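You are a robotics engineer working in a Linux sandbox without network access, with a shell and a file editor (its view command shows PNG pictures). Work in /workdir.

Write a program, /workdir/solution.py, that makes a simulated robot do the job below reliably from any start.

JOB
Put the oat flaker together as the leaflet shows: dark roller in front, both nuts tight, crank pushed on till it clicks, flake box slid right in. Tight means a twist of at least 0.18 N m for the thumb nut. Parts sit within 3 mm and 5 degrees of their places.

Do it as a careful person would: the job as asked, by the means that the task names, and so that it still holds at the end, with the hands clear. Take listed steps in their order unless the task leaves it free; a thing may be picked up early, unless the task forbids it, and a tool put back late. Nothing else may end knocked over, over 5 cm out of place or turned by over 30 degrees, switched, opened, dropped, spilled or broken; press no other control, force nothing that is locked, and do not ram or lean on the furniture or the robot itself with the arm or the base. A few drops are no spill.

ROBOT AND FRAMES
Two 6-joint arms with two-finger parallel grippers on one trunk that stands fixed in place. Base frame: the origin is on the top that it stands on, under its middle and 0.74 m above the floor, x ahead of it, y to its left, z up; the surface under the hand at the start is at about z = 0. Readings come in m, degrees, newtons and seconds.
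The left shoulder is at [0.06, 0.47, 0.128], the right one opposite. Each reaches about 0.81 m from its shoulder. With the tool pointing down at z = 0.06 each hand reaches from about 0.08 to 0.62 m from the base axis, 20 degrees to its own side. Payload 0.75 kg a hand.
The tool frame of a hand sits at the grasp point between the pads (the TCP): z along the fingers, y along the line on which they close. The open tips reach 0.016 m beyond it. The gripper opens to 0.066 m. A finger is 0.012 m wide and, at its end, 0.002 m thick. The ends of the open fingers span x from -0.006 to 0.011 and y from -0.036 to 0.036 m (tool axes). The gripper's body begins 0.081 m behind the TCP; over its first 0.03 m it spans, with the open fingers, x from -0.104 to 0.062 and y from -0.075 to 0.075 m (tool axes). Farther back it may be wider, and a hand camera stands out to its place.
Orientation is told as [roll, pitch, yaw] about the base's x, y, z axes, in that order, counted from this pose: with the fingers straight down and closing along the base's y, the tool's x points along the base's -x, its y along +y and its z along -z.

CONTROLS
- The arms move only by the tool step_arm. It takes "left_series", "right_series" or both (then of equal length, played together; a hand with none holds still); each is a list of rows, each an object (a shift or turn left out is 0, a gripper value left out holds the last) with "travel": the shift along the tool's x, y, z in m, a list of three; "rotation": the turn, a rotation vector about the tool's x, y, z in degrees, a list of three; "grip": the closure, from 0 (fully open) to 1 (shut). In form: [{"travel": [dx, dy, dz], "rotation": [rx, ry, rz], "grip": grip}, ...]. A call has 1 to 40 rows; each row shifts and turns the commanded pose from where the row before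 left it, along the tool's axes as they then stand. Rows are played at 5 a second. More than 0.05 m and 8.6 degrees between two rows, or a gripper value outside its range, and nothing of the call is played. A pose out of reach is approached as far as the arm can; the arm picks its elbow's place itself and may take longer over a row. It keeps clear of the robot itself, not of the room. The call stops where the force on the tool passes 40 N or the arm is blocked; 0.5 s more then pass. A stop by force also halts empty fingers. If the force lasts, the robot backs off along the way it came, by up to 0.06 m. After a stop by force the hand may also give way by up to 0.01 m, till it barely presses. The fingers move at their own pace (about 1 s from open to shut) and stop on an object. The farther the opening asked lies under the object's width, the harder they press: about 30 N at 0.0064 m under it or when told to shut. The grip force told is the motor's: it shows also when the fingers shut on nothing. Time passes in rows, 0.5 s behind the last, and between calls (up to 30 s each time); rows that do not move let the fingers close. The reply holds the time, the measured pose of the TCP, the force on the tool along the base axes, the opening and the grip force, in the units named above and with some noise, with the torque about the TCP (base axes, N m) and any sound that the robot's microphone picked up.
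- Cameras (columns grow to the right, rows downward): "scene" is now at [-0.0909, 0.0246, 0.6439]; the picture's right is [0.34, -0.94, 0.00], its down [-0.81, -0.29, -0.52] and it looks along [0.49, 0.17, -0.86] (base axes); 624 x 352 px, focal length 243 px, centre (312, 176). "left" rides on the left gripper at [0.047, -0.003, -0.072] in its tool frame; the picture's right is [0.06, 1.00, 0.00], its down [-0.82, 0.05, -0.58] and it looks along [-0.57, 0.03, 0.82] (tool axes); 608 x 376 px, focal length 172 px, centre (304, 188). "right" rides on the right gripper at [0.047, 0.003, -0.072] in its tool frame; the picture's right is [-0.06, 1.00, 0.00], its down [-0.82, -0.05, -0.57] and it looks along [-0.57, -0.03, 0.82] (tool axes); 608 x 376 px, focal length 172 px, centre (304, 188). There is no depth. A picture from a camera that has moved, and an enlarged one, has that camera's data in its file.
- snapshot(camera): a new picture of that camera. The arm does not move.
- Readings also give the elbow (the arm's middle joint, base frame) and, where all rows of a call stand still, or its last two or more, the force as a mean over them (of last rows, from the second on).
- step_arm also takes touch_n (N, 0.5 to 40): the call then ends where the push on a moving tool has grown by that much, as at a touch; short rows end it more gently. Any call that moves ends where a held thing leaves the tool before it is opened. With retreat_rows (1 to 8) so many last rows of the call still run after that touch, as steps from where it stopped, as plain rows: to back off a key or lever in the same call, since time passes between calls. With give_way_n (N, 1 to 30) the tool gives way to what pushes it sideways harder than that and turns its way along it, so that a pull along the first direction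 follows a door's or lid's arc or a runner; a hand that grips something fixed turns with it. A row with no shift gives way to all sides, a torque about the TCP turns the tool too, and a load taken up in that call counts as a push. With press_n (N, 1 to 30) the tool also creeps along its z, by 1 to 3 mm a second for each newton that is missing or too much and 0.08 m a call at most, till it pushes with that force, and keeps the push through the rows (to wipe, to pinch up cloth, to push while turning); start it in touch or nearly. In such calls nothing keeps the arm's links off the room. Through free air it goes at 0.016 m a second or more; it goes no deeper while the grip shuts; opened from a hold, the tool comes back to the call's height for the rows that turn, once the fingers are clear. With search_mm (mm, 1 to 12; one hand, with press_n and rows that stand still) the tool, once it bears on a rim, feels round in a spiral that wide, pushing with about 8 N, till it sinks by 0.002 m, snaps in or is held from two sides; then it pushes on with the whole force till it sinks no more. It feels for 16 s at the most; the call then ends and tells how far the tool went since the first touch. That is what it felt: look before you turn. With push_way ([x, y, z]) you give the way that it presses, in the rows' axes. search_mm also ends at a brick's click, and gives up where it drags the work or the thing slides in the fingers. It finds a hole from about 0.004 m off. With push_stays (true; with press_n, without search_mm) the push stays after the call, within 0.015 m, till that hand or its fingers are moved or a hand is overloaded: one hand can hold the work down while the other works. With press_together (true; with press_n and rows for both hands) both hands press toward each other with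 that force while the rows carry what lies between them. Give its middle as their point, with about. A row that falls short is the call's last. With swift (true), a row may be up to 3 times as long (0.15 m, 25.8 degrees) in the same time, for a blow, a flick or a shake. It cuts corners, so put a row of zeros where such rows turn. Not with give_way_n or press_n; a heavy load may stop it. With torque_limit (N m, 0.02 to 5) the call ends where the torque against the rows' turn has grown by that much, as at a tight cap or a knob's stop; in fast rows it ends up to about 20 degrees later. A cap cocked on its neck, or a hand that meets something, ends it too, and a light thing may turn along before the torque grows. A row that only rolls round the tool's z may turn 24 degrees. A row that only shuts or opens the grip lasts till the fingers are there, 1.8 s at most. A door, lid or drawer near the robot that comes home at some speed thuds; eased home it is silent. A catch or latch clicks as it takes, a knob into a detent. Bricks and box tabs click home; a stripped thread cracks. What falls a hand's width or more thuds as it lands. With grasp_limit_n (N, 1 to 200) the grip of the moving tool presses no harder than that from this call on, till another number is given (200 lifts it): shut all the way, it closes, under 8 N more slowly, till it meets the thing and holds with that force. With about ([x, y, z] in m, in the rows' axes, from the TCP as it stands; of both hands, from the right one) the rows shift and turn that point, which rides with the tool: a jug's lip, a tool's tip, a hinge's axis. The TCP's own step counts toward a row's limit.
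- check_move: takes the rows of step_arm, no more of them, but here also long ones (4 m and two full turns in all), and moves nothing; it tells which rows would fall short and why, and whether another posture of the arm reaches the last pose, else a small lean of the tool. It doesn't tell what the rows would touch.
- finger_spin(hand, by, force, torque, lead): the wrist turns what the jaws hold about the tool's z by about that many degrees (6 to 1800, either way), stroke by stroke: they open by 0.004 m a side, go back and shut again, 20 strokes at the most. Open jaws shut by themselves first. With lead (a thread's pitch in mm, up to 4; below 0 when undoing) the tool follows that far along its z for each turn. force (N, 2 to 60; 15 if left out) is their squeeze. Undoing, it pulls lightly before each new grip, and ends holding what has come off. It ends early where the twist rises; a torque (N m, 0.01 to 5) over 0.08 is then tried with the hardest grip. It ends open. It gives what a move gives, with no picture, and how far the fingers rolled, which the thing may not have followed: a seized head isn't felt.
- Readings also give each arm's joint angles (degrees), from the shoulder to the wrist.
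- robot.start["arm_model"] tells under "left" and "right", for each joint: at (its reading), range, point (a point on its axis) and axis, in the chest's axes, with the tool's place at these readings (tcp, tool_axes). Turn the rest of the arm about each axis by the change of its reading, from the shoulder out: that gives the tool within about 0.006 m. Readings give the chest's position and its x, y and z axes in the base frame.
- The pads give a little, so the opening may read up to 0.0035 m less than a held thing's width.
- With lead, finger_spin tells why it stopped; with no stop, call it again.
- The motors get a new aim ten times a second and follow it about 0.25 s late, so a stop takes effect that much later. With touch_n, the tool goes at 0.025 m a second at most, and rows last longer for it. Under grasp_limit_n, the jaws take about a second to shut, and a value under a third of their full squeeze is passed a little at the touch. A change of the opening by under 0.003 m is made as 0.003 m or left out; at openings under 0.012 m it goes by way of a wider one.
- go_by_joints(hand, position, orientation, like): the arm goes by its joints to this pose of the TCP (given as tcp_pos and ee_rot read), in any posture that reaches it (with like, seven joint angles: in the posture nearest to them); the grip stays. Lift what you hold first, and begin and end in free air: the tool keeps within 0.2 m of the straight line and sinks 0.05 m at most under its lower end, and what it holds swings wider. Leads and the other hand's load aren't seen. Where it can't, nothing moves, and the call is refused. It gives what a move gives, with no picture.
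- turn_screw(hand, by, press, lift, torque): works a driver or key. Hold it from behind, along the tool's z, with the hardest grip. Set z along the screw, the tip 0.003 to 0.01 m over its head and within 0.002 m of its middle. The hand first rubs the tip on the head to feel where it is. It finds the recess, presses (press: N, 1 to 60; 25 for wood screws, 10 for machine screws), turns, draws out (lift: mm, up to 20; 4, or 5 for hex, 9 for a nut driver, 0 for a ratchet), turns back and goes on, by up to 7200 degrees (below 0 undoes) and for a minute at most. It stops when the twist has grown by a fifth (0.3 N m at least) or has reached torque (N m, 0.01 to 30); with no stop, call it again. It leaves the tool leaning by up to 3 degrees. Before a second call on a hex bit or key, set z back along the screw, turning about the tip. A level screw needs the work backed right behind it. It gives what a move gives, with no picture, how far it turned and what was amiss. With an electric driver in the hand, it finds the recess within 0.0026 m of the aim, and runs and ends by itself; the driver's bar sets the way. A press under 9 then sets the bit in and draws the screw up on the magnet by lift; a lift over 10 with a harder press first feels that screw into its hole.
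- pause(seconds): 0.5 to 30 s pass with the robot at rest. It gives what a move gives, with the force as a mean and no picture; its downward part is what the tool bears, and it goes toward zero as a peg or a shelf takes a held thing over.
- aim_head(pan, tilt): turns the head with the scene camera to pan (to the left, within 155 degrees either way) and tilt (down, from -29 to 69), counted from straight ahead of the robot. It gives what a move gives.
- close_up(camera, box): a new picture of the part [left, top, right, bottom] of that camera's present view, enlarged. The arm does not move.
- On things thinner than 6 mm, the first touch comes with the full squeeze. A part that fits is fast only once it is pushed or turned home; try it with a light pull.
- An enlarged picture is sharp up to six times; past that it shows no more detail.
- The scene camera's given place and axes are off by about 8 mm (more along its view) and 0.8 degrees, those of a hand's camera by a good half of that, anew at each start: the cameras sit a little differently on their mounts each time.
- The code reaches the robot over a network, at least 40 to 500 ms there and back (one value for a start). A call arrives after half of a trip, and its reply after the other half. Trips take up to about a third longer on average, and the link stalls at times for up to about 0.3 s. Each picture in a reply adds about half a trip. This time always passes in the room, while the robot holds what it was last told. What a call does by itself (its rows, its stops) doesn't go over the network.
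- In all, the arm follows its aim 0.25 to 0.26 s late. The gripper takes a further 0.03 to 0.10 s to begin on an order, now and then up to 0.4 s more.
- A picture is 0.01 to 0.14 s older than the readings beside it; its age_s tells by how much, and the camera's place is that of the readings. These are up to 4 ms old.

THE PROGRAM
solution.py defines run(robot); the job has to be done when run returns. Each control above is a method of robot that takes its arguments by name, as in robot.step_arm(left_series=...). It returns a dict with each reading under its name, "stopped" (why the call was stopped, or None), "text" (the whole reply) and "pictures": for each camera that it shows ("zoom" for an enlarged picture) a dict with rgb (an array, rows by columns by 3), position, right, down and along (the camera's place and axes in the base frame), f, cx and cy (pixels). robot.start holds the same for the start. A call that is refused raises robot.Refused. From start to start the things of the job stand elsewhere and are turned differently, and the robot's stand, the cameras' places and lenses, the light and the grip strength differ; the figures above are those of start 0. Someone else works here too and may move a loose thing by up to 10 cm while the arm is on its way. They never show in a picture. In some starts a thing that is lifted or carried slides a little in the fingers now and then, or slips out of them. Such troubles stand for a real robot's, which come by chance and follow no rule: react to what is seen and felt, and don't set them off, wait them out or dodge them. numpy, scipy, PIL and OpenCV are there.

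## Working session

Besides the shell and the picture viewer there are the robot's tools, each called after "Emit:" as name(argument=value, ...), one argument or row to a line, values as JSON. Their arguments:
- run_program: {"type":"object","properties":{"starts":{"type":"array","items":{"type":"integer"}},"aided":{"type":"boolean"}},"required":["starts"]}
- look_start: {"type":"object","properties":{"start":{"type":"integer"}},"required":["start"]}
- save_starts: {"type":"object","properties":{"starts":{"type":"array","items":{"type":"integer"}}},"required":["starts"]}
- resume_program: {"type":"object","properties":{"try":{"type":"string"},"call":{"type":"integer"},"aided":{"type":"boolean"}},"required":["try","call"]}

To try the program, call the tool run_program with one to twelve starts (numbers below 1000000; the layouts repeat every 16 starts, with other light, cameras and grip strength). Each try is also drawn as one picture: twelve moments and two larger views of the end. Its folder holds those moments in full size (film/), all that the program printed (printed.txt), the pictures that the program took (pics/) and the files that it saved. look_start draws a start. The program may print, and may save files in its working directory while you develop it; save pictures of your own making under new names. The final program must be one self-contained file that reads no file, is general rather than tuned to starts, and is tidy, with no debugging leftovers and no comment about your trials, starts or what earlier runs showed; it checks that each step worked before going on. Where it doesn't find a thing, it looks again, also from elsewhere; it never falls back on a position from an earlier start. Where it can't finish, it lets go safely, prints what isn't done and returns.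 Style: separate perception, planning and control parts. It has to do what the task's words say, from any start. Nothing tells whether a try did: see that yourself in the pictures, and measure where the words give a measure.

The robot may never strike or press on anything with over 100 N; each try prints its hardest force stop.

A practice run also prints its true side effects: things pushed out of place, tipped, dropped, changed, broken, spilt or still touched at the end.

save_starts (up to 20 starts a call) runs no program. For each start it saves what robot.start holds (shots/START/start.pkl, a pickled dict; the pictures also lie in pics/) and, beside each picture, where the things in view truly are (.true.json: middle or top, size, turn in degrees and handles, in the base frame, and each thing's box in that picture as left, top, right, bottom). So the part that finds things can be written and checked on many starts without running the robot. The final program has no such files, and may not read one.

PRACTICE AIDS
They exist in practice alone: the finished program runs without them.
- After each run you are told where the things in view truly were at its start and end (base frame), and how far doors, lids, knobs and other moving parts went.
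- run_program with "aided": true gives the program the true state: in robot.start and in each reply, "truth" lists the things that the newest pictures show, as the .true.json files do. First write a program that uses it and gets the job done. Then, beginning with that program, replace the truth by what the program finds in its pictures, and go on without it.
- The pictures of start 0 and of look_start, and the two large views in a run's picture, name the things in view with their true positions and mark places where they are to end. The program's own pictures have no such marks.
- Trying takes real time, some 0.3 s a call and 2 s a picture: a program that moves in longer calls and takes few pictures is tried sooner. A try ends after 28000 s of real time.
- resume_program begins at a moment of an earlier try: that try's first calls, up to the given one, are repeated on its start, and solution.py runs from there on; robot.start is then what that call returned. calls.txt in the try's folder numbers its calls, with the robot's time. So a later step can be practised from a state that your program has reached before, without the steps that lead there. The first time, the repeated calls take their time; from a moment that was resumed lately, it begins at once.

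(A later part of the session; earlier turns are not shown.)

```bash
cd /workdir && cat src/10_geometry.py src/20_shapes.py
```

```text
import functools
import itertools

import cv2
import numpy as np
from scipy.spatial.transform import Rotation

MM = 0.001
DEG = np.pi / 180
X, Y, Z = np.eye(3)
HANDS = ("left", "right")


class Trouble(Exception):
    """A step did not work out."""


# ======================================================================================
# Geometry: poses are 4 x 4 matrices, twists are (shift, rotation vector)
# ======================================================================================

def turn(vector):
    return Rotation.from_rotvec(vector).as_matrix()


def rotvec(matrix):
    return Rotation.from_matrix(matrix[:3, :3]).as_rotvec()


def pose(place=(0, 0, 0), axes=None):
    T = np.eye(4)
    T[:3, 3] = place
    if axes is not None:
        T[:3, :3] = axes
    return T


def shift(x=0.0, y=0.0, z=0.0):
    """A pure shift, given in millimetres."""
    return pose(np.array([x, y, z], float) * MM)


def spin(axis, degrees):
    return pose(axes=turn(axis * degrees * DEG))


def inv(T):
    return pose(-T[:3, :3].T @ T[:3, 3], T[:3, :3].T)


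def apply(T, points):
    return np.asarray(points) @ T[:3, :3].T + T[:3, 3]


def nudge(T, twist):
    """Shift T and turn it about its own origin, both along the outer frame's axes."""
    return pose(T[:3, 3] + twist[:3], turn(twist[3:]) @ T[:3, :3])


def gap(start, end):
    """The twist that nudges start into end."""
    return np.r_[end[:3, 3] - start[:3, 3], rotvec(end[:3, :3] @ start[:3, :3].T)]


def carry(start, end):
    """The matrix that restates a twist about the point start as one about the point end."""
    M = np.eye(6)
    M[:3, 3:] = np.cross(np.eye(3), end - start).T
    return M


def turned(T):
    """The matrix that restates a twist along T's axes as one along the outer frame's."""
    return np.kron(np.eye(2), T[:3, :3])


def norm(vector):
    return float(np.linalg.norm(vector))


def unit(vector):
    return vector / np.maximum(np.linalg.norm(vector, axis=-1, keepdims=True), 1e-12)


def heading(T):
    """The direction of T's x axis seen from above, in degrees."""
    return np.arctan2(T[1, 0], T[0, 0]) / DEG


def spread(mm, degrees):
    """Standard deviations of a twist."""
    return np.r_[np.ones(3) * mm * MM, np.ones(3) * degrees * DEG]


# ======================================================================================
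# Shapes: every thing is a union of convex pieces; sizes are in millimetres
# ======================================================================================

class Piece:
    """The convex solid between two polygons that have equally many corners."""

    def __init__(self, low, high, stuff):
        low, high = np.array(low, float) * MM, np.array(high, float) * MM
        self.stuff = stuff
        self.corners = np.vstack([low, high])
        count = len(low)
        ahead = np.roll(np.arange(count), -1)
        sides = np.cross(high[ahead] - low, high - low[ahead])
        caps = [np.cross(ring[1] - ring[0], ring[2] - ring[1]) for ring in (low, high)]
        normals = unit(np.vstack([sides, unit(np.array(caps) / MM ** 2)]) / MM ** 2)
        anchors = np.vstack([low, low[:1], high[:1]])
        outward = np.sign(np.sum(normals * (anchors - self.corners.mean(0)), axis=1))
        self.normals = normals * outward[:, None]
        self.offsets = np.sum(self.normals * anchors, axis=1)
        self.edges = []
        for i, j in enumerate(ahead):
            n = self.normals
            self.edges += [(low[i], low[j], n[i], n[count]), (high[i], high[j], n[i], n[count + 1]),
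                           (low[j], high[j], n[i], n[j])]

    def holds(self, points):
        return np.all(points @ self.normals.T <= self.offsets, axis=-1)

    def meets(self, eye, rays, margin):
        """At what multiple of each ray from eye this piece, grown by margin, begins; infinite where the ray misses."""
        room = self.offsets + margin - self.normals @ eye
        rate = rays @ self.normals.T
        with np.errstate(divide="ignore", invalid="ignore"):
            cut = room / rate
        enter = np.where(rate < 0, cut, 0).max(1)
        return np.where(enter < np.where(rate > 0, cut, np.inf).min(1), enter, np.inf)


def at_level(outline, axis, level):
    return np.insert(np.array(outline, float), axis, level, axis=1)


def prism(outline, axis, span, stuff, far_outline=None):
    far = outline if far_outline is None else far_outline
    return Piece(at_level(outline, axis, span[0]), at_level(far, axis, span[1]), stuff)


def oblong(a, b):
    return [(a[0], b[0]), (a[1], b[0]), (a[1], b[1]), (a[0], b[1])]


def block(x, y, z, stuff):
    return prism(oblong(x, y), 2, z, stuff)


def circle(centre, radius, count=32):
    angles = np.arange(count) * 2 * np.pi / count
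    return np.array(centre) + radius * np.c_[np.cos(angles), np.sin(angles)]


def rod(axis, centre, radius, span, stuff):
    return prism(circle(centre, radius, 32 if radius > 5 else 20), axis, span, stuff)


def rim(axis, centre, radius, level, facing, stuff):
    """The edge round a hole in a face whose normal points along facing (+1 or -1) times the axis."""
    ring = at_level(circle(centre, radius, 24), axis, level) * MM
    inward = unit(ring.mean(0) - ring)
    return [(ring[i - 1], ring[i], np.eye(3)[axis] * facing, inward[i], stuff) for i in range(len(ring))]


def opening(x, y, level, stuff):
    """The edge round an oblong opening in a top face."""
    ring = at_level(oblong(x, y), 2, level) * MM
    return [(ring[i - 1], ring[i], Z, unit(ring.mean(0) - (ring[i - 1] + ring[i]) / 2), stuff) for i in range(4)]


def thinned(points, spacing):
    return points[np.unique(np.round(points / spacing), axis=0, return_index=True)[1]]


class Shape:
    """Pieces, and points along those of their edges that can show in a picture."""

    def __init__(self, pieces, rims=(), spacing=1.0):
        self.pieces = pieces
        self.corners = np.vstack([piece.corners for piece in pieces])
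        self.middle = (self.corners.min(0) + self.corners.max(0)) / 2
        self.radius = np.linalg.norm(self.corners - self.middle, axis=1).max()
        self.stuffs = sorted({piece.stuff for piece in pieces})
        edges = [edge + (piece.stuff,) for piece in pieces for edge in piece.edges]
        rows = []
        for index, (a, b, first, second, stuff) in enumerate(edges + list(rims)):
            count = max(1, round(norm(b - a) / (spacing * MM)))
            for part in (np.arange(count) + 0.5) / count:
                rows.append(np.r_[a + part * (b - a), unit(b - a), first, second,
                                  self.stuffs.index(stuff), index >= len(edges)])
        rows = np.array(rows)
        self.skin = thinned(np.vstack([self.corners, rows[:, :3]]), 5 * MM)
        rows = rows[(rows[:, 13] > 0) | self._stands_out(rows[:, :3], rows[:, 3:6], rows[:, 6:9], rows[:, 9:12])]
        self.points, self.tangents, self.first, self.second = np.split(rows[:, :12], 4, axis=1)
        self.stuff = rows[:, 12].astype(int)
        self.sharp = np.sum(self.first * self.second, axis=1) < np.cos(30 * DEG)

    def _stands_out(self, points, tangents, first, second):
        """Edges that no other piece covers or carries on."""
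        covered = np.zeros(len(points), bool)
        for own, other in ((first, second), (second, first)):
            along = unit(np.cross(tangents, own))
            along *= -np.sign(np.sum(along * other, axis=1))[:, None]
            probe = points + 0.3 * MM * along + 0.1 * MM * own
            for piece in self.pieces:
                covered |= piece.holds(probe)
        return ~covered

    def meets(self, eye, rays, margin):
        """Per piece, at what multiple of each ray from eye it begins."""
        return np.array([piece.meets(eye, rays, margin) for piece in self.pieces])

    def hides(self, eye, points, margin):
        return self.meets(eye, points - eye, margin).min(0) < 1

    def distance(self, points):
        """How far the points lie outside the shape, at the least; below 0 inside."""
        return np.min([(points @ piece.normals.T - piece.offsets).max(1) for piece in self.pieces], axis=0)


PLATE_TOP, SLOT_FLOOR, WALL_TOP, BLOCK_TOP, STUD_TOP = 6, 93.2, 140, 152, 168
SLOT_X, WALL_Y, STUD_X = 18.5, 39, 76
AXLE_Z, SHAFT_END, LID, NUT_SEAT, CRANK_SEAT = SLOT_FLOOR + 4.5, 73, 4, 157.7, 56
MOUTH, CHANNEL = -90, 152


def make_body():
    """Origin on the table between the slots; x to the back, the crank's side is -y."""
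    pieces = [block((-125, 90), (-70, 70), (0, PLATE_TOP), "wood")]
    for side in ((31, 47), (-47, -31)):
        outlines = [oblong((-90, 90), (PLATE_TOP, SLOT_FLOOR)),
                    [(-13, SLOT_FLOOR), (13, SLOT_FLOOR), (13, WALL_TOP - 6), (10.1, WALL_TOP),
                     (-10.1, WALL_TOP), (-13, WALL_TOP - 6)]]
        for end in (1, -1):
            outlines.append([(24 * end, SLOT_FLOOR), (90 * end, SLOT_FLOOR), (90 * end, WALL_TOP),
                             (26.9 * end, WALL_TOP), (24 * end, WALL_TOP - 6)])
        pieces += [prism(outline, 1, side, "wood") for outline in outlines]
    pieces += [block((-90, -62), (-31, 31), (100, BLOCK_TOP), "wood"),
               block((62, 90), (-31, 31), (PLATE_TOP, BLOCK_TOP), "wood")]
    pieces += [rod(2, (x, 0), 3, (BLOCK_TOP, STUD_TOP), "steel") for x in (-STUD_X, STUD_X)]
    return Shape(pieces, spacing=2.0)


def make_roller(stuff, drives):
    """Origin in the middle of the drum, the shaft along y; the crank's end is -y."""
    pieces = [rod(1, (0, 0), 18, (-29, 29), stuff), rod(1, (0, 0), 4.5, (-SHAFT_END if drives else -56, 56), "steel")]
    return Shape(pieces + ([rod(1, (0, 0), 8.3, (-55.8, -50), "brass")] if drives else []))


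def make_keeper():
    """Origin between the feet, the bar along x."""
    pieces = [block((-30, 30), (-8, 8), (37, 48), "white")]
    for x in (-SLOT_X, SLOT_X):
        leg = [(x - 5, 37), (x - 5, 3.5), (x - 3.8, 0), (x + 3.8, 0), (x + 5, 3.5), (x + 5, 37)]
        pieces.append(prism(leg, 1, (-8, 8), "white"))
    return Shape(pieces)


def make_hopper():
    """Origin under the middle of the lid, the holes along x."""
    mouth = oblong((-36, 36), (-28, 28))
    pieces = [block((-90, 90), (-47, 47), (0, LID), "green"), prism(mouth, 2, (30, 56), "green"),
              prism(oblong((-14, 14), (-14, 14)), 2, (LID, 30), "green", mouth)]
    holes = [edge for x in (-STUD_X, STUD_X) for edge in rim(2, (x, 0), 3.45, LID, 1, "green")]
    return Shape(pieces, holes + opening((-33, 33), (-25, 25), 56, "green"), spacing=1.5)


def make_nut():
    """Origin in the middle of the lower face."""
    chamfer = prism(circle((0, 0), 13), 2, (13.1, 14), "brass", circle((0, 0), 12.1))
    return Shape([rod(2, (0, 0), 13, (4.9, 13.1), "brass"), chamfer, rod(2, (0, 0), 6.8, (0, 4.9), "brass")],
                 rim(2, (0, 0), 4.1, 14, 1, "brass"))


def make_crank():
    """Origin in the mouth of the socket, which faces +y; the arm runs along x."""
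    return Shape([rod(1, (0, 0), 9.8, (-28, 0), "black"), block((0, 68.5), (-27.5, -22.5), (-6.7, 6.7), "black"),
                  rod(1, (62, 0), 10.1, (-77.5, -27.5), "red")])


def make_box():
    """Origin under the middle of the tray's nose; the knob is at -x."""
    return Shape([block((-150, 0), (-29, 29), (0, 43.5), "wood"), block((-178, -150), (-8, 8), (16, 35), "red")],
                 opening((-145.2, -4.8), (-24.2, 24.2), 43.5, "wood"), spacing=1.5)


def make_rest():
    """The board that the rollers lie on; origin under its middle."""
    return Shape([block((-70, 70), (-40, 40), (0, 12), "wood")], spacing=2.0)


def make_leaflet():
    """Origin in the middle of the lower edge; the sheet leans back along x."""
    sheet = prism([(0, 1), (150, 265), (153, 264), (3, 1)], 1, (-210, 210), "white")
    return Shape([sheet, block((3, 193), (-210, 210), (0, 1), "white")], spacing=5.0)


def make_stand():
    """The robot's own camera mast and the feet of its arms."""
    pieces = [rod(2, (0, 0), 52, (0, 25), "black"), rod(2, (0, 0), 38, (25, 70), "black"),
              prism(circle((0, 0), 28), 2, (70, 500), "black", circle((-80, 0), 28))]
    for y in (470, -470):
        pieces += [rod(2, (60, y), 108, (0, 20), "black"), rod(2, (60, y), 70, (20, 160), "black")]
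    return Shape(pieces, spacing=30.0)


FINGER_TIP, PAD_X, FULL_OPENING = 15.5, 3.5, 66


def finger(opening, side, back):
    """The tapering part of a finger in the tool's frame, from back to the tip."""
    tip, slope = np.array([-0.8, 9.0, 0.15, 1.75]), np.array([-0.347, 0.211, 0.093, 0.412])
    ends = [oblong(v[:2], side * (opening / 2 + v[2:])) for v in (tip + slope * (FINGER_TIP - back), tip)]
    return prism(ends[0], 2, (back, FINGER_TIP), "black", ends[1])


def make_fingertips(opening):
    """The straight front parts of the fingers; only their outline shows in a picture."""
    shape = Shape([finger(opening, side, -25) for side in (1, -1)])
    shape.sharp[:] = False
    return shape


@functools.lru_cache(maxsize=None)
def make_hand(opening, whole=True):
    """The fingers in the tool's frame; whole adds the rail, the cameras and the motor."""
    pieces = []
    for side in (1, -1):
        pieces += [finger(opening, side, -48),
                   block((-23, 25), side * (opening / 2 + np.array([6, 31])), (-81, -45), "black")]
    if whole:
        pieces += [block((-24, 24), (-75, 75), (-111, -81), "black"), block((24, 62), (-13, 13), (-100, -64), "black"),
                   block((-113, -56), (-24, 24), (-140, -94), "black"), block((-60, 32), (-35, 35), (-180, -111), "black")]
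    return Shape(pieces, spacing=5.0)


BODY, KEEPER, HOPPER, NUT, CRANK, BOX = make_body(), make_keeper(), make_hopper(), make_nut(), make_crank(), make_box()
DARK_ROLLER, PALE_ROLLER = make_roller("black", True), make_roller("white", False)
REST, LEAFLET, STAND = make_rest(), make_leaflet(), make_stand()
```

```bash
cd /workdir && cat src/30_vision.py src/35_search.py
```

```text
# ======================================================================================
# Perception: pictures, colours, and fitting shapes to what the pictures show
# ======================================================================================

HUES = {"wood": (-63, -26, 0.13), "brass": (-110, -64, 0.15), "red": (-24, 12, 0.38), "green": (-166, -120, 0.16)}


class Picture:
    """A picture with its camera's pose; tint is the table top's colour in that camera."""

    def __init__(self, data, camera=None, tint=None):
        self.f, self.cx, self.cy = data["f"], data["cx"] - 0.5, data["cy"] - 0.5
        self.camera = camera
        if camera is None:
            axes = Rotation.from_matrix(np.c_[data["right"], data["down"], data["along"]]).as_matrix()
            self.camera = pose(data["position"], axes)
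        self.rgb = np.asarray(data["rgb"], np.float32)
        self.height, self.width = self.rgb.shape[:2]
        self.smooth = cv2.GaussianBlur(self.rgb, (0, 0), 0.7)
        self.tone = np.log(self.smooth + 25)
        self.valid = np.ones((self.height, self.width), bool)
        self.tint = self.table_colour() if tint is None else tint

    def chroma(self):
        level = np.log(self.smooth + 8)
        return level[..., 0] - level[..., 1], level[..., 2] - level[..., 1], self.smooth[..., 1]

    def table_colour(self):
        red, blue, green = self.chroma()
        top = (red < -0.2) & (blue > -0.17) & (green > 50)
        return np.median([red[top], blue[top], green[top]], axis=1) if top.sum() > 500 else np.array([-0.37, 0, 110])

    def mask(self, stuff):
        """The pixels that have this stuff's colour, with the table top as the measure of the light."""
        red, blue, green = self.chroma()
        red, blue, light = red - self.tint[0] - 0.35, blue - self.tint[1] + 0.025, green / self.tint[2]
        hue, depth = np.arctan2(blue, red) / DEG, np.hypot(red, blue)
        if stuff in HUES:
            low, high, least = HUES[stuff]
            return (hue > low) & (hue < high) & (depth > least) & (self.smooth.max(2) > 14)
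        if stuff == "black":
            return (light < 0.25) | (light < 0.7) & (depth < 0.22)
        return (light > 0.75) & (depth < 0.17)

    def towards(self, point, radius, size):
        """What a camera at the same place would see that has a ball round point fill a square picture."""
        sight = point - self.camera[:3, 3]
        right = unit(np.cross(self.camera[:3, 1], sight))
        axes = np.c_[right, np.cross(unit(sight), right), unit(sight)]
        f = size / 2 * norm(sight) / radius
        grid = np.stack(np.meshgrid(*[(np.arange(size) + 0.5 - size / 2) / f] * 2) + (np.ones((size, size)),), axis=2)
        pixels = self.project(self.camera[:3, 3] + grid @ axes.T)
        source = cv2.GaussianBlur(self.rgb, (0, 0), 0.35 * self.f / f) if self.f > 1.5 * f else self.rgb
        view = Picture(dict(rgb=sample(source, pixels), f=f, cx=size / 2, cy=size / 2),
                       pose(self.camera[:3, 3], axes), self.tint)
        view.valid = self.shows(pixels)
        return view

    def project(self, points):
        local = apply(inv(self.camera), points)
        depth = np.maximum(local[..., 2:], 1e-3)
        return local[..., :2] / depth * self.f + (self.cx, self.cy)

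    def rays(self, pixels):
        flat = (np.asarray(pixels, float) - (self.cx, self.cy)) / self.f
        return np.insert(flat, 2, 1.0, axis=-1) @ self.camera[:3, :3].T

    def on_level(self, pixels, z):
        rays, eye = self.rays(pixels), self.camera[:3, 3]
        return eye + rays * (z - eye[2]) / np.minimum(rays[..., 2:], -1e-3)

    def pixel_size(self, point):
        return max((point - self.camera[:3, 3]) @ self.camera[:3, 2], 0.03) / self.f

    def shows(self, pixels, border=0):
        return np.all((pixels > border) & (pixels < np.array([self.width, self.height]) - 1 - border), axis=-1)

    def outline(self, shape, T, stuff=None, grow=0):
        """The mask of the pixels that the shape covers."""
        mask = np.zeros((self.height, self.width), np.uint8)
        for piece in shape.pieces:
            if stuff is None or piece.stuff == stuff:
                corners = apply(T, piece.corners)
                if np.max((corners - self.camera[:3, 3]) @ self.camera[:3, 2]) < 0:
                    continue
                pixels = np.clip(self.project(corners), -2e4, 2e4)
                cv2.fillConvexPoly(mask, cv2.convexHull(np.round(pixels * 8).astype(np.int32)), 1, shift=3)
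        return cv2.dilate(mask, np.ones((2 * grow + 1,) * 2, np.uint8)) if grow else mask


def sample(image, pixels):
    pixels = pixels.astype(np.float32)
    return cv2.remap(image, pixels[..., 0], pixels[..., 1], cv2.INTER_LINEAR, borderMode=cv2.BORDER_REPLICATE)


def visible_edges(picture, shape, T, screens, most=500):
    """Indices of the shape's edge points that the picture shows; screens are (shape, pose, margin)."""
    eye = apply(inv(T), picture.camera[:3, 3])
    sight = unit(eye - shape.points)
    a, b = np.sum(sight * shape.first, axis=1), np.sum(sight * shape.second, axis=1)
    chosen = np.where(shape.sharp, np.maximum(a, b) > 0.05, a * b < 0)
    chosen &= np.abs(np.sum(sight * shape.tangents, axis=1)) < 0.97
    local = apply(inv(picture.camera) @ T, shape.points)
    pixels = picture.project(apply(T, shape.points))
    index = np.flatnonzero(chosen & picture.shows(pixels, 3) & (local[:, 2] > 0.02))
    if len(index) > 2 * most:
        index = index[np.linspace(0, len(index) - 1, 2 * most).astype(int)]
    index = index[~shape.hides(eye, shape.points[index] + MM * sight[index], -0.05 * MM)]
    for other, place, margin in screens:
        into = inv(place) @ T
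        lifted = shape.points[index] + (MM + max(margin, 0)) * sight[index]
        index = index[~other.hides(apply(into, eye), apply(into, lifted), margin)]
    return index


class Trace:
    """The colour steps that lie across a shape's edges in one picture."""

    def __init__(self, picture, shape, T, screens, reach):
        self.picture = picture
        index = visible_edges(picture, shape, T, screens)
        self.points = shape.points[index]
        self.count = len(index)
        if not self.count:
            return
        self.pixels = picture.project(apply(T, self.points))
        along = unit(picture.project(apply(T, self.points + 1e-4 * shape.tangents[index])) - self.pixels)
        self.across = np.c_[-along[:, 1], along[:, 0]]
        offsets = np.arange(-reach - 2, reach + 3)
        line = self.pixels[:, None] + offsets[None, :, None] * self.across[:, None]
        tone = sum(sample(picture.tone, line + k * along[:, None]) for k in (-2, -1, 0, 1, 2)) / 5
        step = np.linalg.norm(tone[:, 2:] - tone[:, :-2], axis=2)
        before, here, after = step[:, :-2], step[:, 1:-1], step[:, 2:]
        peak = (here >= before) & (here > after) & (here > 0.04) & picture.shows(line[:, 2:-2])
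        self.offsets = offsets[2:-2] + 0.5 * (after - before) / np.maximum(2 * here - before - after, 1e-6)
        self.strength = np.where(peak, here / (here + 0.15), 0)

    def match(self, T, width):
        """Per edge point: how far off the likeliest step lies, its weight, and the rate per twist of T."""
        camera, world = self.picture.camera, apply(T, self.points)
        moved = np.sum((self.picture.project(world) - self.pixels) * self.across, axis=1)
        miss = self.offsets - moved[:, None]
        weight = self.strength * np.exp(-0.5 * (miss / width) ** 2)
        best = np.arange(self.count), weight.argmax(1)
        local = apply(inv(camera), world)
        pull = np.c_[self.across, -np.sum(self.across * local[:, :2], axis=1) / local[:, 2]]
        pull = (pull * self.picture.f / local[:, 2:]) @ camera[:3, :3].T
        return miss[best], weight[best], np.c_[pull, np.cross(world - T[:3, 3], pull)]


class Fit:
    """A fitted pose, what the pictures alone tell of it, and the share of its edges that were found."""

    def __init__(self, T, information, support, count):
        self.pose, self.information, self.support, self.count = T, information, support, count

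    def covariance(self):
        return np.linalg.inv(self.information + np.diag(spread(100, 30) ** -2))


def fit_shape(pictures, shape, guess, doubt, screens=(), widths=(6, 3, 1.5, 1.0), start=None):
    """Move the shape from guess, which is trusted to within doubt, until its edges lie on the pictures'."""
    T = guess if start is None else start
    prior = np.diag(1 / doubt ** 2) if doubt.ndim == 1 else np.linalg.inv(doubt)
    information, found, count = np.zeros((6, 6)), 0, 0
    for width in widths:
        traces = [Trace(picture, shape, T, screens, int(2.5 * width + 2)) for picture in pictures]
        traces = [trace for trace in traces if trace.count]
        for _ in range(5):
            information, push, found, count = np.zeros((6, 6)), np.zeros(6), 0, 0
            for trace in traces:
                miss, weight, rate = trace.match(T, width)
                found += np.sum((weight > 0) & (np.abs(miss) < 1.5))
                count += trace.count
                weight = weight * min(1.0, 60 / trace.count) / width ** 2
                information += rate.T @ (rate * weight[:, None])
                push += rate.T @ (weight * miss)
            T = nudge(T, np.linalg.solve(information + prior, push + prior @ gap(T, guess)))
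    return Fit(T, information, found / max(count, 1), count)


def match_outline(view, shape, poses, screens, slack):
    """Slide the shape's coloured outline, in each of the poses, up to slack pixels over the view.

    Gives (score, pose, pixel shift) for each pose, the best first. A score of 1 means that all of the outline
    has the right colour and nothing round it has."""
    eye, middle = view.camera[:3, 3], apply(poses[0], shape.middle)
    stuffs = [stuff for stuff in shape.stuffs if stuff != "steel"]
    clear, votes = view.valid.copy(), {stuff: view.mask(stuff) for stuff in stuffs}
    for other, place, _ in screens:
        skin = apply(place, other.skin)
        if skin[:, 2].max() > min(middle[2], eye[2]) and np.linalg.norm(skin - eye, axis=1).min() < norm(middle - eye):
            clear &= view.outline(other, place, grow=1) == 0
        for stuff in set(stuffs) & set(other.stuffs):
            votes[stuff] &= view.outline(other, place, stuff, grow=1) == 0
    votes = {stuff: np.pad((mask & clear).astype(np.float32), slack) for stuff, mask in votes.items()}
    unseen = np.pad((~clear).astype(np.float32), slack, constant_values=1)
    results = []
    for T in poses:
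        whole = view.outline(shape, T)
        total, shares = 0, 0
        for stuff in stuffs:
            inner = view.outline(shape, T, stuff)
            ring = cv2.dilate(inner, np.ones((9, 9), np.uint8)) & ~whole
            if inner.sum() < 8:
                continue
            weights = (inner / inner.sum() - ring / max(ring.sum(), 1)).astype(np.float32)
            hidden = cv2.matchTemplate(unseen, (inner / inner.sum()).astype(np.float32), cv2.TM_CCORR)
            share = np.sqrt(inner.sum())
            total += share * cv2.matchTemplate(votes[stuff], weights, cv2.TM_CCORR) / np.sqrt(np.maximum(1 - hidden, 0.2))
            shares += share
        if shares:
            _, score, _, where = cv2.minMaxLoc(total / shares)
            results.append((score, T, np.array(where) - slack))
    return sorted(results, key=lambda result: -result[0])


def colour_match(picture, shape, T, screens):
    """How far the shape's colours show where they should and not round it (up to 1), and the share of it in view."""
    view = picture.towards(apply(T, shape.middle), 1.2 * shape.radius, 80)
    eye, rays = view.camera[:3, 3], view.rays(np.indices((80, 80))[::-1].reshape(2, -1).T)

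    def depths(solid, place, margin):
        return solid.meets(apply(inv(place), eye), rays @ place[:3, :3], margin).reshape(-1, 80, 80)

    own = depths(shape, T, 0)
    whole, front = np.isfinite(own.min(0)), np.array([piece.stuff for piece in shape.pieces])[own.argmin(0)]
    clear, alike = view.valid.copy(), {stuff: np.zeros_like(whole) for stuff in shape.stuffs}
    for other, place, margin in screens:
        for piece, depth in zip(other.pieces, depths(other, place, max(margin, 0))):
            clear &= ~whole | (depth > own.min(0) - 2 * MM)
            if piece.stuff in alike:
                alike[piece.stuff] |= np.isfinite(depth)
    total, shares = 0, 0
    for stuff in set(shape.stuffs) - {"steel"}:
        inner, mask = whole & clear & (front == stuff), view.mask(stuff)
        ring = (cv2.dilate(inner.astype(np.uint8), np.ones((7, 7), np.uint8)) > 0) & ~whole & clear & ~alike[stuff]
        if inner.sum() > 12:
            total += np.sqrt(inner.sum()) * (mask[inner].mean() - mask[ring].sum() / max(ring.sum(), 20))
            shares += np.sqrt(inner.sum())
    return total / max(shares, 1), (whole & clear).sum() / max(whole.sum(), 1)


def swing(view, pixels):
    """The turn about the camera that moves the middle of the view by so many pixels."""
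    return view.camera @ pose(axes=turn(np.array([-pixels[1], pixels[0], 0]) / view.f)) @ inv(view.camera)


def catch(picture, shape, guess, screens):
    """The shape's pose in a picture whose camera may be turned by several degrees from where it is read."""
    view = picture.towards(apply(guess, shape.middle), 1.35 * shape.radius, 120)
    rolls = [view.camera @ spin(Z, roll) @ inv(view.camera) @ guess for roll in range(-9, 10, 3)]
    fits = [fit_shape([picture], shape, swing(view, pixels) @ T, spread(15, 5), screens, (8, 6, 4, 3, 2, 1.5, 1, 1))
            for _, T, pixels in match_outline(view, shape, rolls, screens, 18)[:3]]
    return max(fits, key=lambda fit: fit.support, default=Fit(guess, np.zeros((6, 6)), 0, 0))


def track(picture, shape, guess, doubt, screens):
    """Fit a shape whose pose is known to within the covariance doubt, searching as widely as that calls for."""
    sizes = np.sqrt(np.diag(doubt))
    play = sizes[:3].max() + 0.5 * sizes[3:].max() * shape.radius
    rough = np.clip(play / picture.pixel_size(apply(guess, shape.middle)), 2, 12)
    fits = [fit_shape([picture], shape, guess, doubt, screens, np.geomspace(rough, 1, 5))]
    if fits[0].support < 0.85:
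        fits.append(fit_shape([picture], shape, guess, 4 * doubt, screens, np.geomspace(2.5 * rough, 1, 8)))
    return max(fits, key=lambda fit: fit.support)


def track_nut(picture, guess, doubt, screens, start):
    """Fit a nut in an enlarged picture. Either edge of its chamfer can pass for the other, so try several distances."""
    ray = unit(start[:3, 3] - picture.camera[:3, 3])
    fits = [fit_shape([picture], NUT, guess, doubt, screens, (9, 6, 4, 2.5, 1.5, 1.2), pose(ray * mm * MM) @ start)
            for mm in (0, -3, 3, -7, 7)]
    return max(fits, key=lambda fit: fit.support)


def find_mount(data, nominal, opening):
    """Where a hand's camera truly sits in the tool's frame, from the outline of the fingers in its picture."""
    picture, fingers = Picture(data, nominal), make_fingertips(opening)
    dark = (picture.rgb.max(2) < 0.4 * picture.tint[2]).astype(np.float32) - 0.5
    u, v = np.round(picture.project(np.array([PAD_X, 0, FINGER_TIP]) * MM)).astype(int)
    rows, columns, slack = slice(v - 27, v + 48), slice(u - 115, u + 115), 30
    starts = []
    for depth in range(-9, 10, 3):
        T = pose(nominal[:3, 2] * depth * MM)
        inner = picture.outline(fingers, T).astype(np.float32)
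        pattern = (2 * inner - cv2.dilate(inner, np.ones((15, 15))))[rows, columns]
        window = dark[rows.start - slack:rows.stop + slack, columns.start - slack:columns.stop + slack]
        _, score, _, where = cv2.minMaxLoc(cv2.matchTemplate(window, pattern, cv2.TM_CCORR))
        across = nominal[:3, :2] @ (np.array(where) - slack) * picture.pixel_size(FINGER_TIP * MM * Z)
        starts.append((score / np.abs(pattern).sum(), pose(across) @ T))
    fits = [fit_shape([picture], fingers, T, spread(4, 0.01), widths=(4, 3, 2, 1.5, 1, 1))
            for _, T in sorted(starts, key=lambda start: -start[0])[:3]]
    best = max(fits, key=lambda fit: fit.support)
    return inv(best.pose) @ nominal, best.support


# ======================================================================================
# Perception: finding things on the table
# ======================================================================================

TABLE = np.array([[-0.03, -0.56], [0.72, 0.62]])
FLAT = np.array([1, 1, 0.15, 0.15, 0.15, 1])


class Thing:
    """Something on the table: its shape, the colour that gives it away, and the ways in which it can lie."""

    def __init__(self, name, shape, stuff, period, rests):
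        self.name, self.shape, self.stuff, self.period, self.rests = name, shape, stuff, period, rests
        self.fixture = shape in (BODY, LEAFLET, REST)
        self.doubt = spread(5, 6) * FLAT + (spread(4, 0) * [0, 0, 1, 0, 0, 0] if "roller" in name and not self.fixture else 0)
        self.mark = next(piece for piece in shape.pieces if piece.stuff == stuff).corners.mean(0)
        self.convincing = 0.3 if shape is REST else 0.4
        self.pose, self.seated, self.clues = None, False, []

    def lose(self, near):
        """Forget the pose; near is where to look first."""
        self.pose, self.seated, self.clues = None, False, [near * [1, 1, 0]]

    def reach(self):
        """The radius round the middle of its coloured patch within which all of it lies, with room to spare."""
        return 1.4 * np.linalg.norm(self.shape.corners - self.mark, axis=1).max() + 0.012


def lying(shape, T):
    """The shape turned by T and set down on the table."""
    return pose(-Z * apply(T, shape.corners)[:, 2].min()) @ T


def make_things():
    up = np.eye(4)
    over, sides = spin(X, 180), [spin(X, 90), spin(X, -90)]
    rollers = [shift(z=24)]
    things = [Thing("body", BODY, "wood", 360, [up]), Thing("leaflet", LEAFLET, "white", 360, [up]),
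              Thing("pale roller", PALE_ROLLER, "white", 180, rollers),
              Thing("dark roller", DARK_ROLLER, "black", 360, rollers),
              Thing("hopper", HOPPER, "green", 180, [up]),
              Thing("flake box", BOX, "wood", 360, [up] + [lying(BOX, T) for T in sides]),
              Thing("crank", CRANK, "red", 360, [shift(z=10), shift(z=10) @ over]),
              Thing("roller rest", REST, "wood", 180, [up])]
    for which in ("first", "second"):
        things += [Thing(which + " keeper", KEEPER, "white", 180, [up] + [lying(KEEPER, T) for T in (sides[0], over)]),
                   Thing(which + " nut", NUT, "brass", 15, [up])]
    return {thing.name: thing for thing in things}


def on_table(points):
    return np.all((points[..., :2] > TABLE[0]) & (points[..., :2] < TABLE[1]), axis=-1)


def free_mask(picture, stuff, level, screens):
    """Pixels of the stuff's colour that lie over the table and belong to none of the screens."""
    pixels = np.stack(np.meshgrid(np.arange(picture.width), np.arange(picture.height)), axis=2)
    mask = picture.mask(stuff) & on_table(picture.on_level(pixels, level))
    for shape, T, margin in screens:
        mask &= picture.outline(shape, T, grow=int(margin > 0) + 1) == 0
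    return mask


def seeds(picture, thing, screens):
    """Places on the table where patches of the thing's colour show, those of the likeliest size first."""
    rest = thing.rests[0]
    level = apply(rest, thing.mark)[2]
    mask = cv2.morphologyEx(free_mask(picture, thing.stuff, level, screens).astype(np.uint8), cv2.MORPH_CLOSE,
                            np.ones((3, 3), np.uint8))
    _, _, stats, centres = cv2.connectedComponentsWithStats(mask)
    found = []
    for area, centre in zip(stats[1:, cv2.CC_STAT_AREA], centres[1:]):
        place = picture.on_level(centre, level)
        guess = pose(place - apply(rest, thing.mark)) @ rest
        share = area / max(picture.outline(thing.shape, guess, thing.stuff).sum(), 1)
        if area >= 5 and 0.08 < share < 4:
            found.append((abs(np.log(share)), place))
    return [place for _, place in sorted(found, key=lambda seed: seed[0])[:6]]


def match_on_table(picture, thing, rest, seed, screens):
    """The best (score, pose) pairs for the thing lying near the seed."""
    mark = apply(rest, thing.mark)
    seed = picture.on_level(picture.project(seed), mark[2])
    view = picture.towards(seed, thing.reach(), 96)
    yaws = np.arange(0, thing.period if rest is thing.rests[0] else 360, 15 if thing.shape.radius < 0.06 else 7.5)
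    guesses = [pose(seed) @ spin(Z, yaw) @ pose(-mark) @ rest for yaw in yaws]
    return [(score, pose(view.on_level(view.project(seed) + pixels, seed[2]) - seed) @ T)
            for score, T, pixels in match_outline(view, thing.shape, guesses, screens, 20)[:3]]


def merit(picture, shape, fit, screens):
    """How well a fit agrees with the picture, in its edges and in its colours: from 0 to 1."""
    if fit.count < 20:
        return 0
    view = picture.towards(apply(fit.pose, shape.middle), 1.3 * shape.radius, 96)
    colours = match_outline(view, shape, [fit.pose], screens, 0)
    return fit.support * colours[0][0] if colours else 0


def recognise(picture, thing, rest, seed, screens):
    """(merit, pose) of the best fit for the thing lying near the seed."""
    results = [(0, None)]
    for score, guess in match_on_table(picture, thing, rest, seed, screens):
        if score > 0.2:
            rough = np.clip((2 * MM + 0.04 * thing.shape.radius) / picture.pixel_size(seed), 2, 14)
            fit = fit_shape([picture], thing.shape, guess, 1.3 * thing.doubt, screens, np.geomspace(rough, 1, 7))
            results.append((merit(picture, thing.shape, fit, screens), fit.pose))
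    return max(results, key=lambda result: result[0])


def still_there(picture, thing, screens):
    """False if much of the thing's place is in view and does not have its colour."""
    inner = picture.outline(thing.shape, thing.pose, thing.stuff) > 0
    shown = inner.copy()
    for shape, T, _ in screens:
        if shape is not REST:
            shown &= picture.outline(shape, T, grow=1) == 0
    return shown.sum() <= 0.5 * inner.sum() or picture.mask(thing.stuff)[shown].mean() > 0.3


def fit_standing(picture, shape, seed, upright, doubt, screens):
    """Fit a large thing that stands round the seed, turned by up to 45 degrees from the pose upright."""
    view = picture.towards(seed, 1.3 * shape.radius, 120)
    guesses = [pose(seed) @ spin(Z, yaw) @ pose(-seed) @ upright for yaw in range(-45, 46, 5)]
    fits = []
    for _, T, pixels in match_outline(view, shape, guesses, screens, 25)[:4]:
        guess = pose(view.on_level(view.project(seed) + pixels, seed[2]) - seed) @ T
        fits.append(fit_shape([picture], shape, guess, doubt, screens, np.geomspace(11, 1, 9)))
    return max(fits, key=lambda fit: fit.support)


def broadest_patch(picture, stuff, level, size, screens):
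    """The place over the table round which most of the stuff's colour shows."""
    mask = free_mask(picture, stuff, level, screens).astype(np.float32)
    side = int(size / picture.pixel_size(np.array([0.4, 0, level])))
    return picture.on_level(np.array(cv2.minMaxLoc(cv2.blur(mask, (side, side)))[3]), level)


def levelling(camera, body):
    """The correction to a camera's pose that makes the body, as that camera sees it, stand on the table."""
    eye = camera[:3, 3]
    upright = pose(eye) @ pose(axes=turn(np.cross(body[:3, 2], Z))) @ pose(-eye)
    way = 0.3 * camera[:3, 2] - Z
    return pose(-way * (upright @ body)[2, 3] / way[2]) @ upright
```

```bash
cd /workdir && cat src/50_kinematics.py src/55_paths.py
```

```text
# ======================================================================================
# Planning: the arm's kinematics
# ======================================================================================

DOWN = np.diag([-1.0, 1.0, -1.0])


def tool_pose(reading, side):
    axes = Rotation.from_euler("xyz", reading[side + "_ee_rot"], degrees=True).as_matrix() @ DOWN
    return pose(reading[side + "_tcp_pos"], axes)


def pointing_down(place, yaw):
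    return pose(place, turn(Z * yaw * DEG) @ DOWN)


class Linkage:
    """Waist, shoulder, elbow and a three-axis wrist, as the robot's arm model describes them."""

    def __init__(self, start, side):
        model = start["arm_model"][side]
        points = np.array(model["point"])
        self.shoulder = points[1] + np.round(start["chest position"], 3)
        self.sense = np.sign(model["axis"][0][2])
        self.upper, self.fore = norm(points[3] - points[1]), norm(points[5] - points[3])
        self.hand = norm(np.array(model["tcp"]) - points[5])
        out = turn(Z * self.sense * model["at"][0] * DEG) @ X
        self.crook = np.arctan2((points[3] - points[1]) @ out, points[3, 2] - points[1, 2]) - model["at"][1] * DEG
        self.limits = np.delete(model["range"], 2, axis=0) * DEG

    def frames(self, q):
        """The frames after each joint, then the tool's."""
        axes = (Z * self.sense, Y, Y, Z * self.sense, Y, Z * self.sense)
        upper = self.upper * np.array([np.sin(self.crook), 0, np.cos(self.crook)])
        links = (self.shoulder, 0 * Z, upper, self.fore * Z, 0 * Z, 0 * Z)
        frames, T = [], np.eye(4)
        for link, rotation in zip(links, turn(np.array(axes) * np.asarray(q)[:, None])):
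            T = T @ pose(link, rotation)
            frames.append(T)
        return frames + [T @ pose(self.hand * Z)]

    def forward(self, q):
        return self.frames(q)[-1]

    def jacobian(self, q):
        frames = self.frames(q)
        axes = [T[:3, :3] @ axis for T, axis in zip(frames, (Z * self.sense, Y, Y, Z * self.sense, Y, Z * self.sense))]
        return np.array([np.r_[np.cross(a, frames[-1][:3, 3] - T[:3, 3]), a] for a, T in zip(axes, frames)]).T

    def inverse(self, T):
        """Joint angles with the elbow up, or None out of reach."""
        wrist = T[:3, 3] - self.hand * T[:3, 2] - self.shoulder
        bend = (wrist @ wrist - self.upper ** 2 - self.fore ** 2) / (2 * self.upper * self.fore)
        if abs(bend) > 1:
            return None
        bend, waist = np.arccos(bend), np.arctan2(wrist[1], wrist[0])
        lean = np.arctan2(np.hypot(*wrist[:2]), wrist[2]) - np.arctan2(
            self.fore * np.sin(bend), self.upper + self.fore * np.cos(bend))
        rest = (turn(Z * waist) @ turn(Y * (lean + bend))).T @ T[:3, :3]
        roll, spin_ = np.arctan2(rest[1, 2], rest[0, 2]), np.arctan2(rest[2, 1], -rest[2, 0])
        return np.array([waist * self.sense, lean - self.crook, bend + self.crook, roll * self.sense,
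                         np.arccos(np.clip(rest[2, 2], -1, 1)), spin_ * self.sense])

    def slack(self, q):
        """By how many degrees the posture keeps off the joints' ends, a straight elbow and a straight wrist."""
        ends = np.minimum(q - self.limits[:, 0], self.limits[:, 1] - q)
        return min(ends.min(), (q[2] - self.crook - 12 * DEG) / 2, q[4] - 20 * DEG) / DEG


class Gauge:
    """Where a hand truly is at given joint angles, as learnt from its camera by a Kalman filter.

    The state holds offsets of the joints, of the tool and of the arm's foot, and a remainder that only holds near
    the present posture."""

    LOCAL = spread(1.0, 0.25)

    def __init__(self, linkage):
        self.linkage = linkage
        sizes = np.r_[np.full(6, 2 * DEG), spread(1, 0.4), np.array([10, 10, 4]) * MM, DEG, self.LOCAL]
        self.covariance = np.diag(sizes ** 2)
        self._set(np.zeros(len(sizes)))

    def _set(self, state):
        self.state = state
        self.offsets, tool, foot, self.local = np.split(state, [6, 12, 16])
        self.tool_offset, self.foot = nudge(np.eye(4), tool), pose(foot[:3], turn(Z * foot[3]))

    def tool(self, q):
        return nudge(self.foot @ self.linkage.forward(q + self.offsets) @ self.tool_offset, self.local)

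    def joints(self, T):
        q = self.linkage.inverse(inv(self.foot) @ nudge(T, -self.local) @ inv(self.tool_offset))
        return None if q is None else q - self.offsets

    def _rate(self, q):
        T = self.tool(q)
        foot = carry(np.zeros(3), T[:3, 3])[:, [0, 1, 2, 5]]
        return np.c_[self.linkage.jacobian(q + self.offsets), turned(T), foot, np.eye(6)]

    def doubt(self, q, point):
        """The covariance of the hand's pose, as a twist about the point."""
        rate = carry(self.tool(q)[:3, 3], point) @ self._rate(q)
        return rate @ self.covariance @ rate.T

    def learn(self, q, point, twist, covariance):
        """Take in that the hand was seen to be off by the twist about the point."""
        rate = carry(self.tool(q)[:3, 3], point) @ self._rate(q)
        noise = covariance + np.diag(spread(0.15, 0.04) ** 2)
        gain = self.covariance @ rate.T @ np.linalg.inv(rate @ self.covariance @ rate.T + noise)
        self.covariance = (np.eye(len(gain)) - gain @ rate) @ self.covariance
        self._set(self.state + gain @ twist)

    def forget(self, travel):
        """The remainder fades as the joints move by travel."""
        kept = 0.985 * np.exp(-norm(travel) / (60 * DEG))
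        scale = np.r_[np.ones(16), np.full(6, kept)]
        self.covariance = self.covariance * np.outer(scale, scale)
        self.covariance[16:, 16:] += np.diag(self.LOCAL ** 2) * (1 - kept ** 2)
        self._set(self.state * scale)


# ======================================================================================
# Planning: room for the hand, and ways through the air
# ======================================================================================

FAR = 0.05


def separation(first, first_pose, second, second_pose):
    """The distance between two shapes, up to FAR; below 0 where they overlap."""
    relative = inv(first_pose) @ second_pose
    least = FAR
    for solid, other, T in ((first, second, relative), (second, first, inv(relative))):
        points = apply(T, other.skin)
        near = np.all((points > solid.corners.min(0) - least) & (points < solid.corners.max(0) + least), axis=1)
        if near.any():
            least = min(least, solid.distance(points[near]).min())
    return least


def room(movers, obstacles):
    """The least distance between any of the movers and any of the obstacles; both are (shape, pose) pairs."""
    least = FAR
    for (first, a), (second, b) in itertools.product(movers, obstacles):
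        if norm(apply(a, first.middle) - apply(b, second.middle)) < first.radius + second.radius + least:
            least = min(least, separation(first, a, second, b))
    return least


def lowest(movers):
    return min(apply(T, shape.corners)[:, 2].min() for shape, T in movers)


def hand_at(tool, opening):
    return make_hand(2 * round(opening / 2)), tool


def arm_room(gauge, q, obstacles):
    """The least distance from the forearm and the wrist to the obstacles and the table."""
    frames = gauge.linkage.frames(q + gauge.offsets)
    points = apply(gauge.foot, np.linspace(frames[2][:3, 3], frames[4][:3, 3], 9))
    distances = [shape.distance(apply(inv(T), points)).min() for shape, T in obstacles]
    return min(distances + [points[:, 2].min()]) - 0.042


def between(linkage, postures, shift_step, turn_step):
    """Postures along straight lines in joint space, no farther apart than the steps; the first is left out."""
    dense = []
    for start, end in zip(postures, postures[1:]):
        tools = [linkage.forward(start + part * (end - start)) for part in np.linspace(0, 1, 5)]
        moves = [gap(a, b) for a, b in zip(tools, tools[1:])]
        count = 4 * max(max(norm(move[:3]) / shift_step, norm(move[3:]) / turn_step) for move in moves)
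        dense += list(np.linspace(start, end, int(count) + 2)[1:])
    return dense


class Router:
    """Finds a way for one arm, with the given opening and load, past the obstacles."""

    MARGIN = 0.018

    def __init__(self, gauge, opening, load, obstacles):
        self.gauge, self.opening, self.load, self.obstacles = gauge, opening, load, obstacles

    def movers(self, q):
        tool = self.gauge.tool(q)
        return [hand_at(tool, self.opening)] + [(shape, tool @ hold) for shape, hold in self.load]

    def room(self, q):
        movers = self.movers(q)
        return min(room(movers, self.obstacles), lowest(movers), arm_room(self.gauge, q, self.obstacles))

    def raised(self, q, height):
        """The posture lifted till the hand and its load are above height."""
        rise = height - lowest(self.movers(q))
        if rise <= 0:
            return q
        tool = self.gauge.tool(q)
        lifted = self.gauge.joints(pose(Z * rise) @ tool)
        if lifted is not None and self.gauge.linkage.slack(lifted) > 3:
            return lifted
        return q - np.eye(6)[1] * rise / np.hypot(*(tool[:2, 3] - self.gauge.linkage.shoulder[:2]))

    def candidates(self, start, goal):
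        yield [start, goal]
        ends = [(self.raised(start, height), self.raised(goal, height)) for height in (0.08, 0.13, 0.2, 0.24, 0.29)]
        for a, b in ends:
            yield [start, a, b, goal]
        chance = np.random.default_rng(0)
        for a, b in ends[::-1] * 8:
            via = a + chance.uniform(0, 1, 6) * (b - a) + chance.normal(0, [8, 8, 10, 0, 0, 0]) * DEG
            if self.gauge.linkage.slack(via) > 2:
                yield [start, a, via, b, goal]

    def way(self, start, goal):
        """Postures from start to goal. Close to either end it is enough not to come nearer to things than there."""
        ends = [(self.gauge.tool(q)[:3, 3], self.room(q) - 3 * MM) for q in (start, goal)]
        best, best_lack = None, np.inf
        for postures in self.candidates(start, goal):
            lack = 0
            for q in between(self.gauge.linkage, postures, 0.016, 8 * DEG):
                place = self.gauge.tool(q)[:3, 3]
                wanted = min([self.MARGIN] + [had + 0.08 * norm(place - end) for end, had in ends])
                lack = max(lack, wanted - self.room(q))
                if lack >= best_lack:
                    break
            if lack < best_lack:
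                best, best_lack = postures, lack
            if best_lack <= 0:
                break
        if best_lack > 0.008:
            raise Trouble("there is no free way for the arm")
        return best
```

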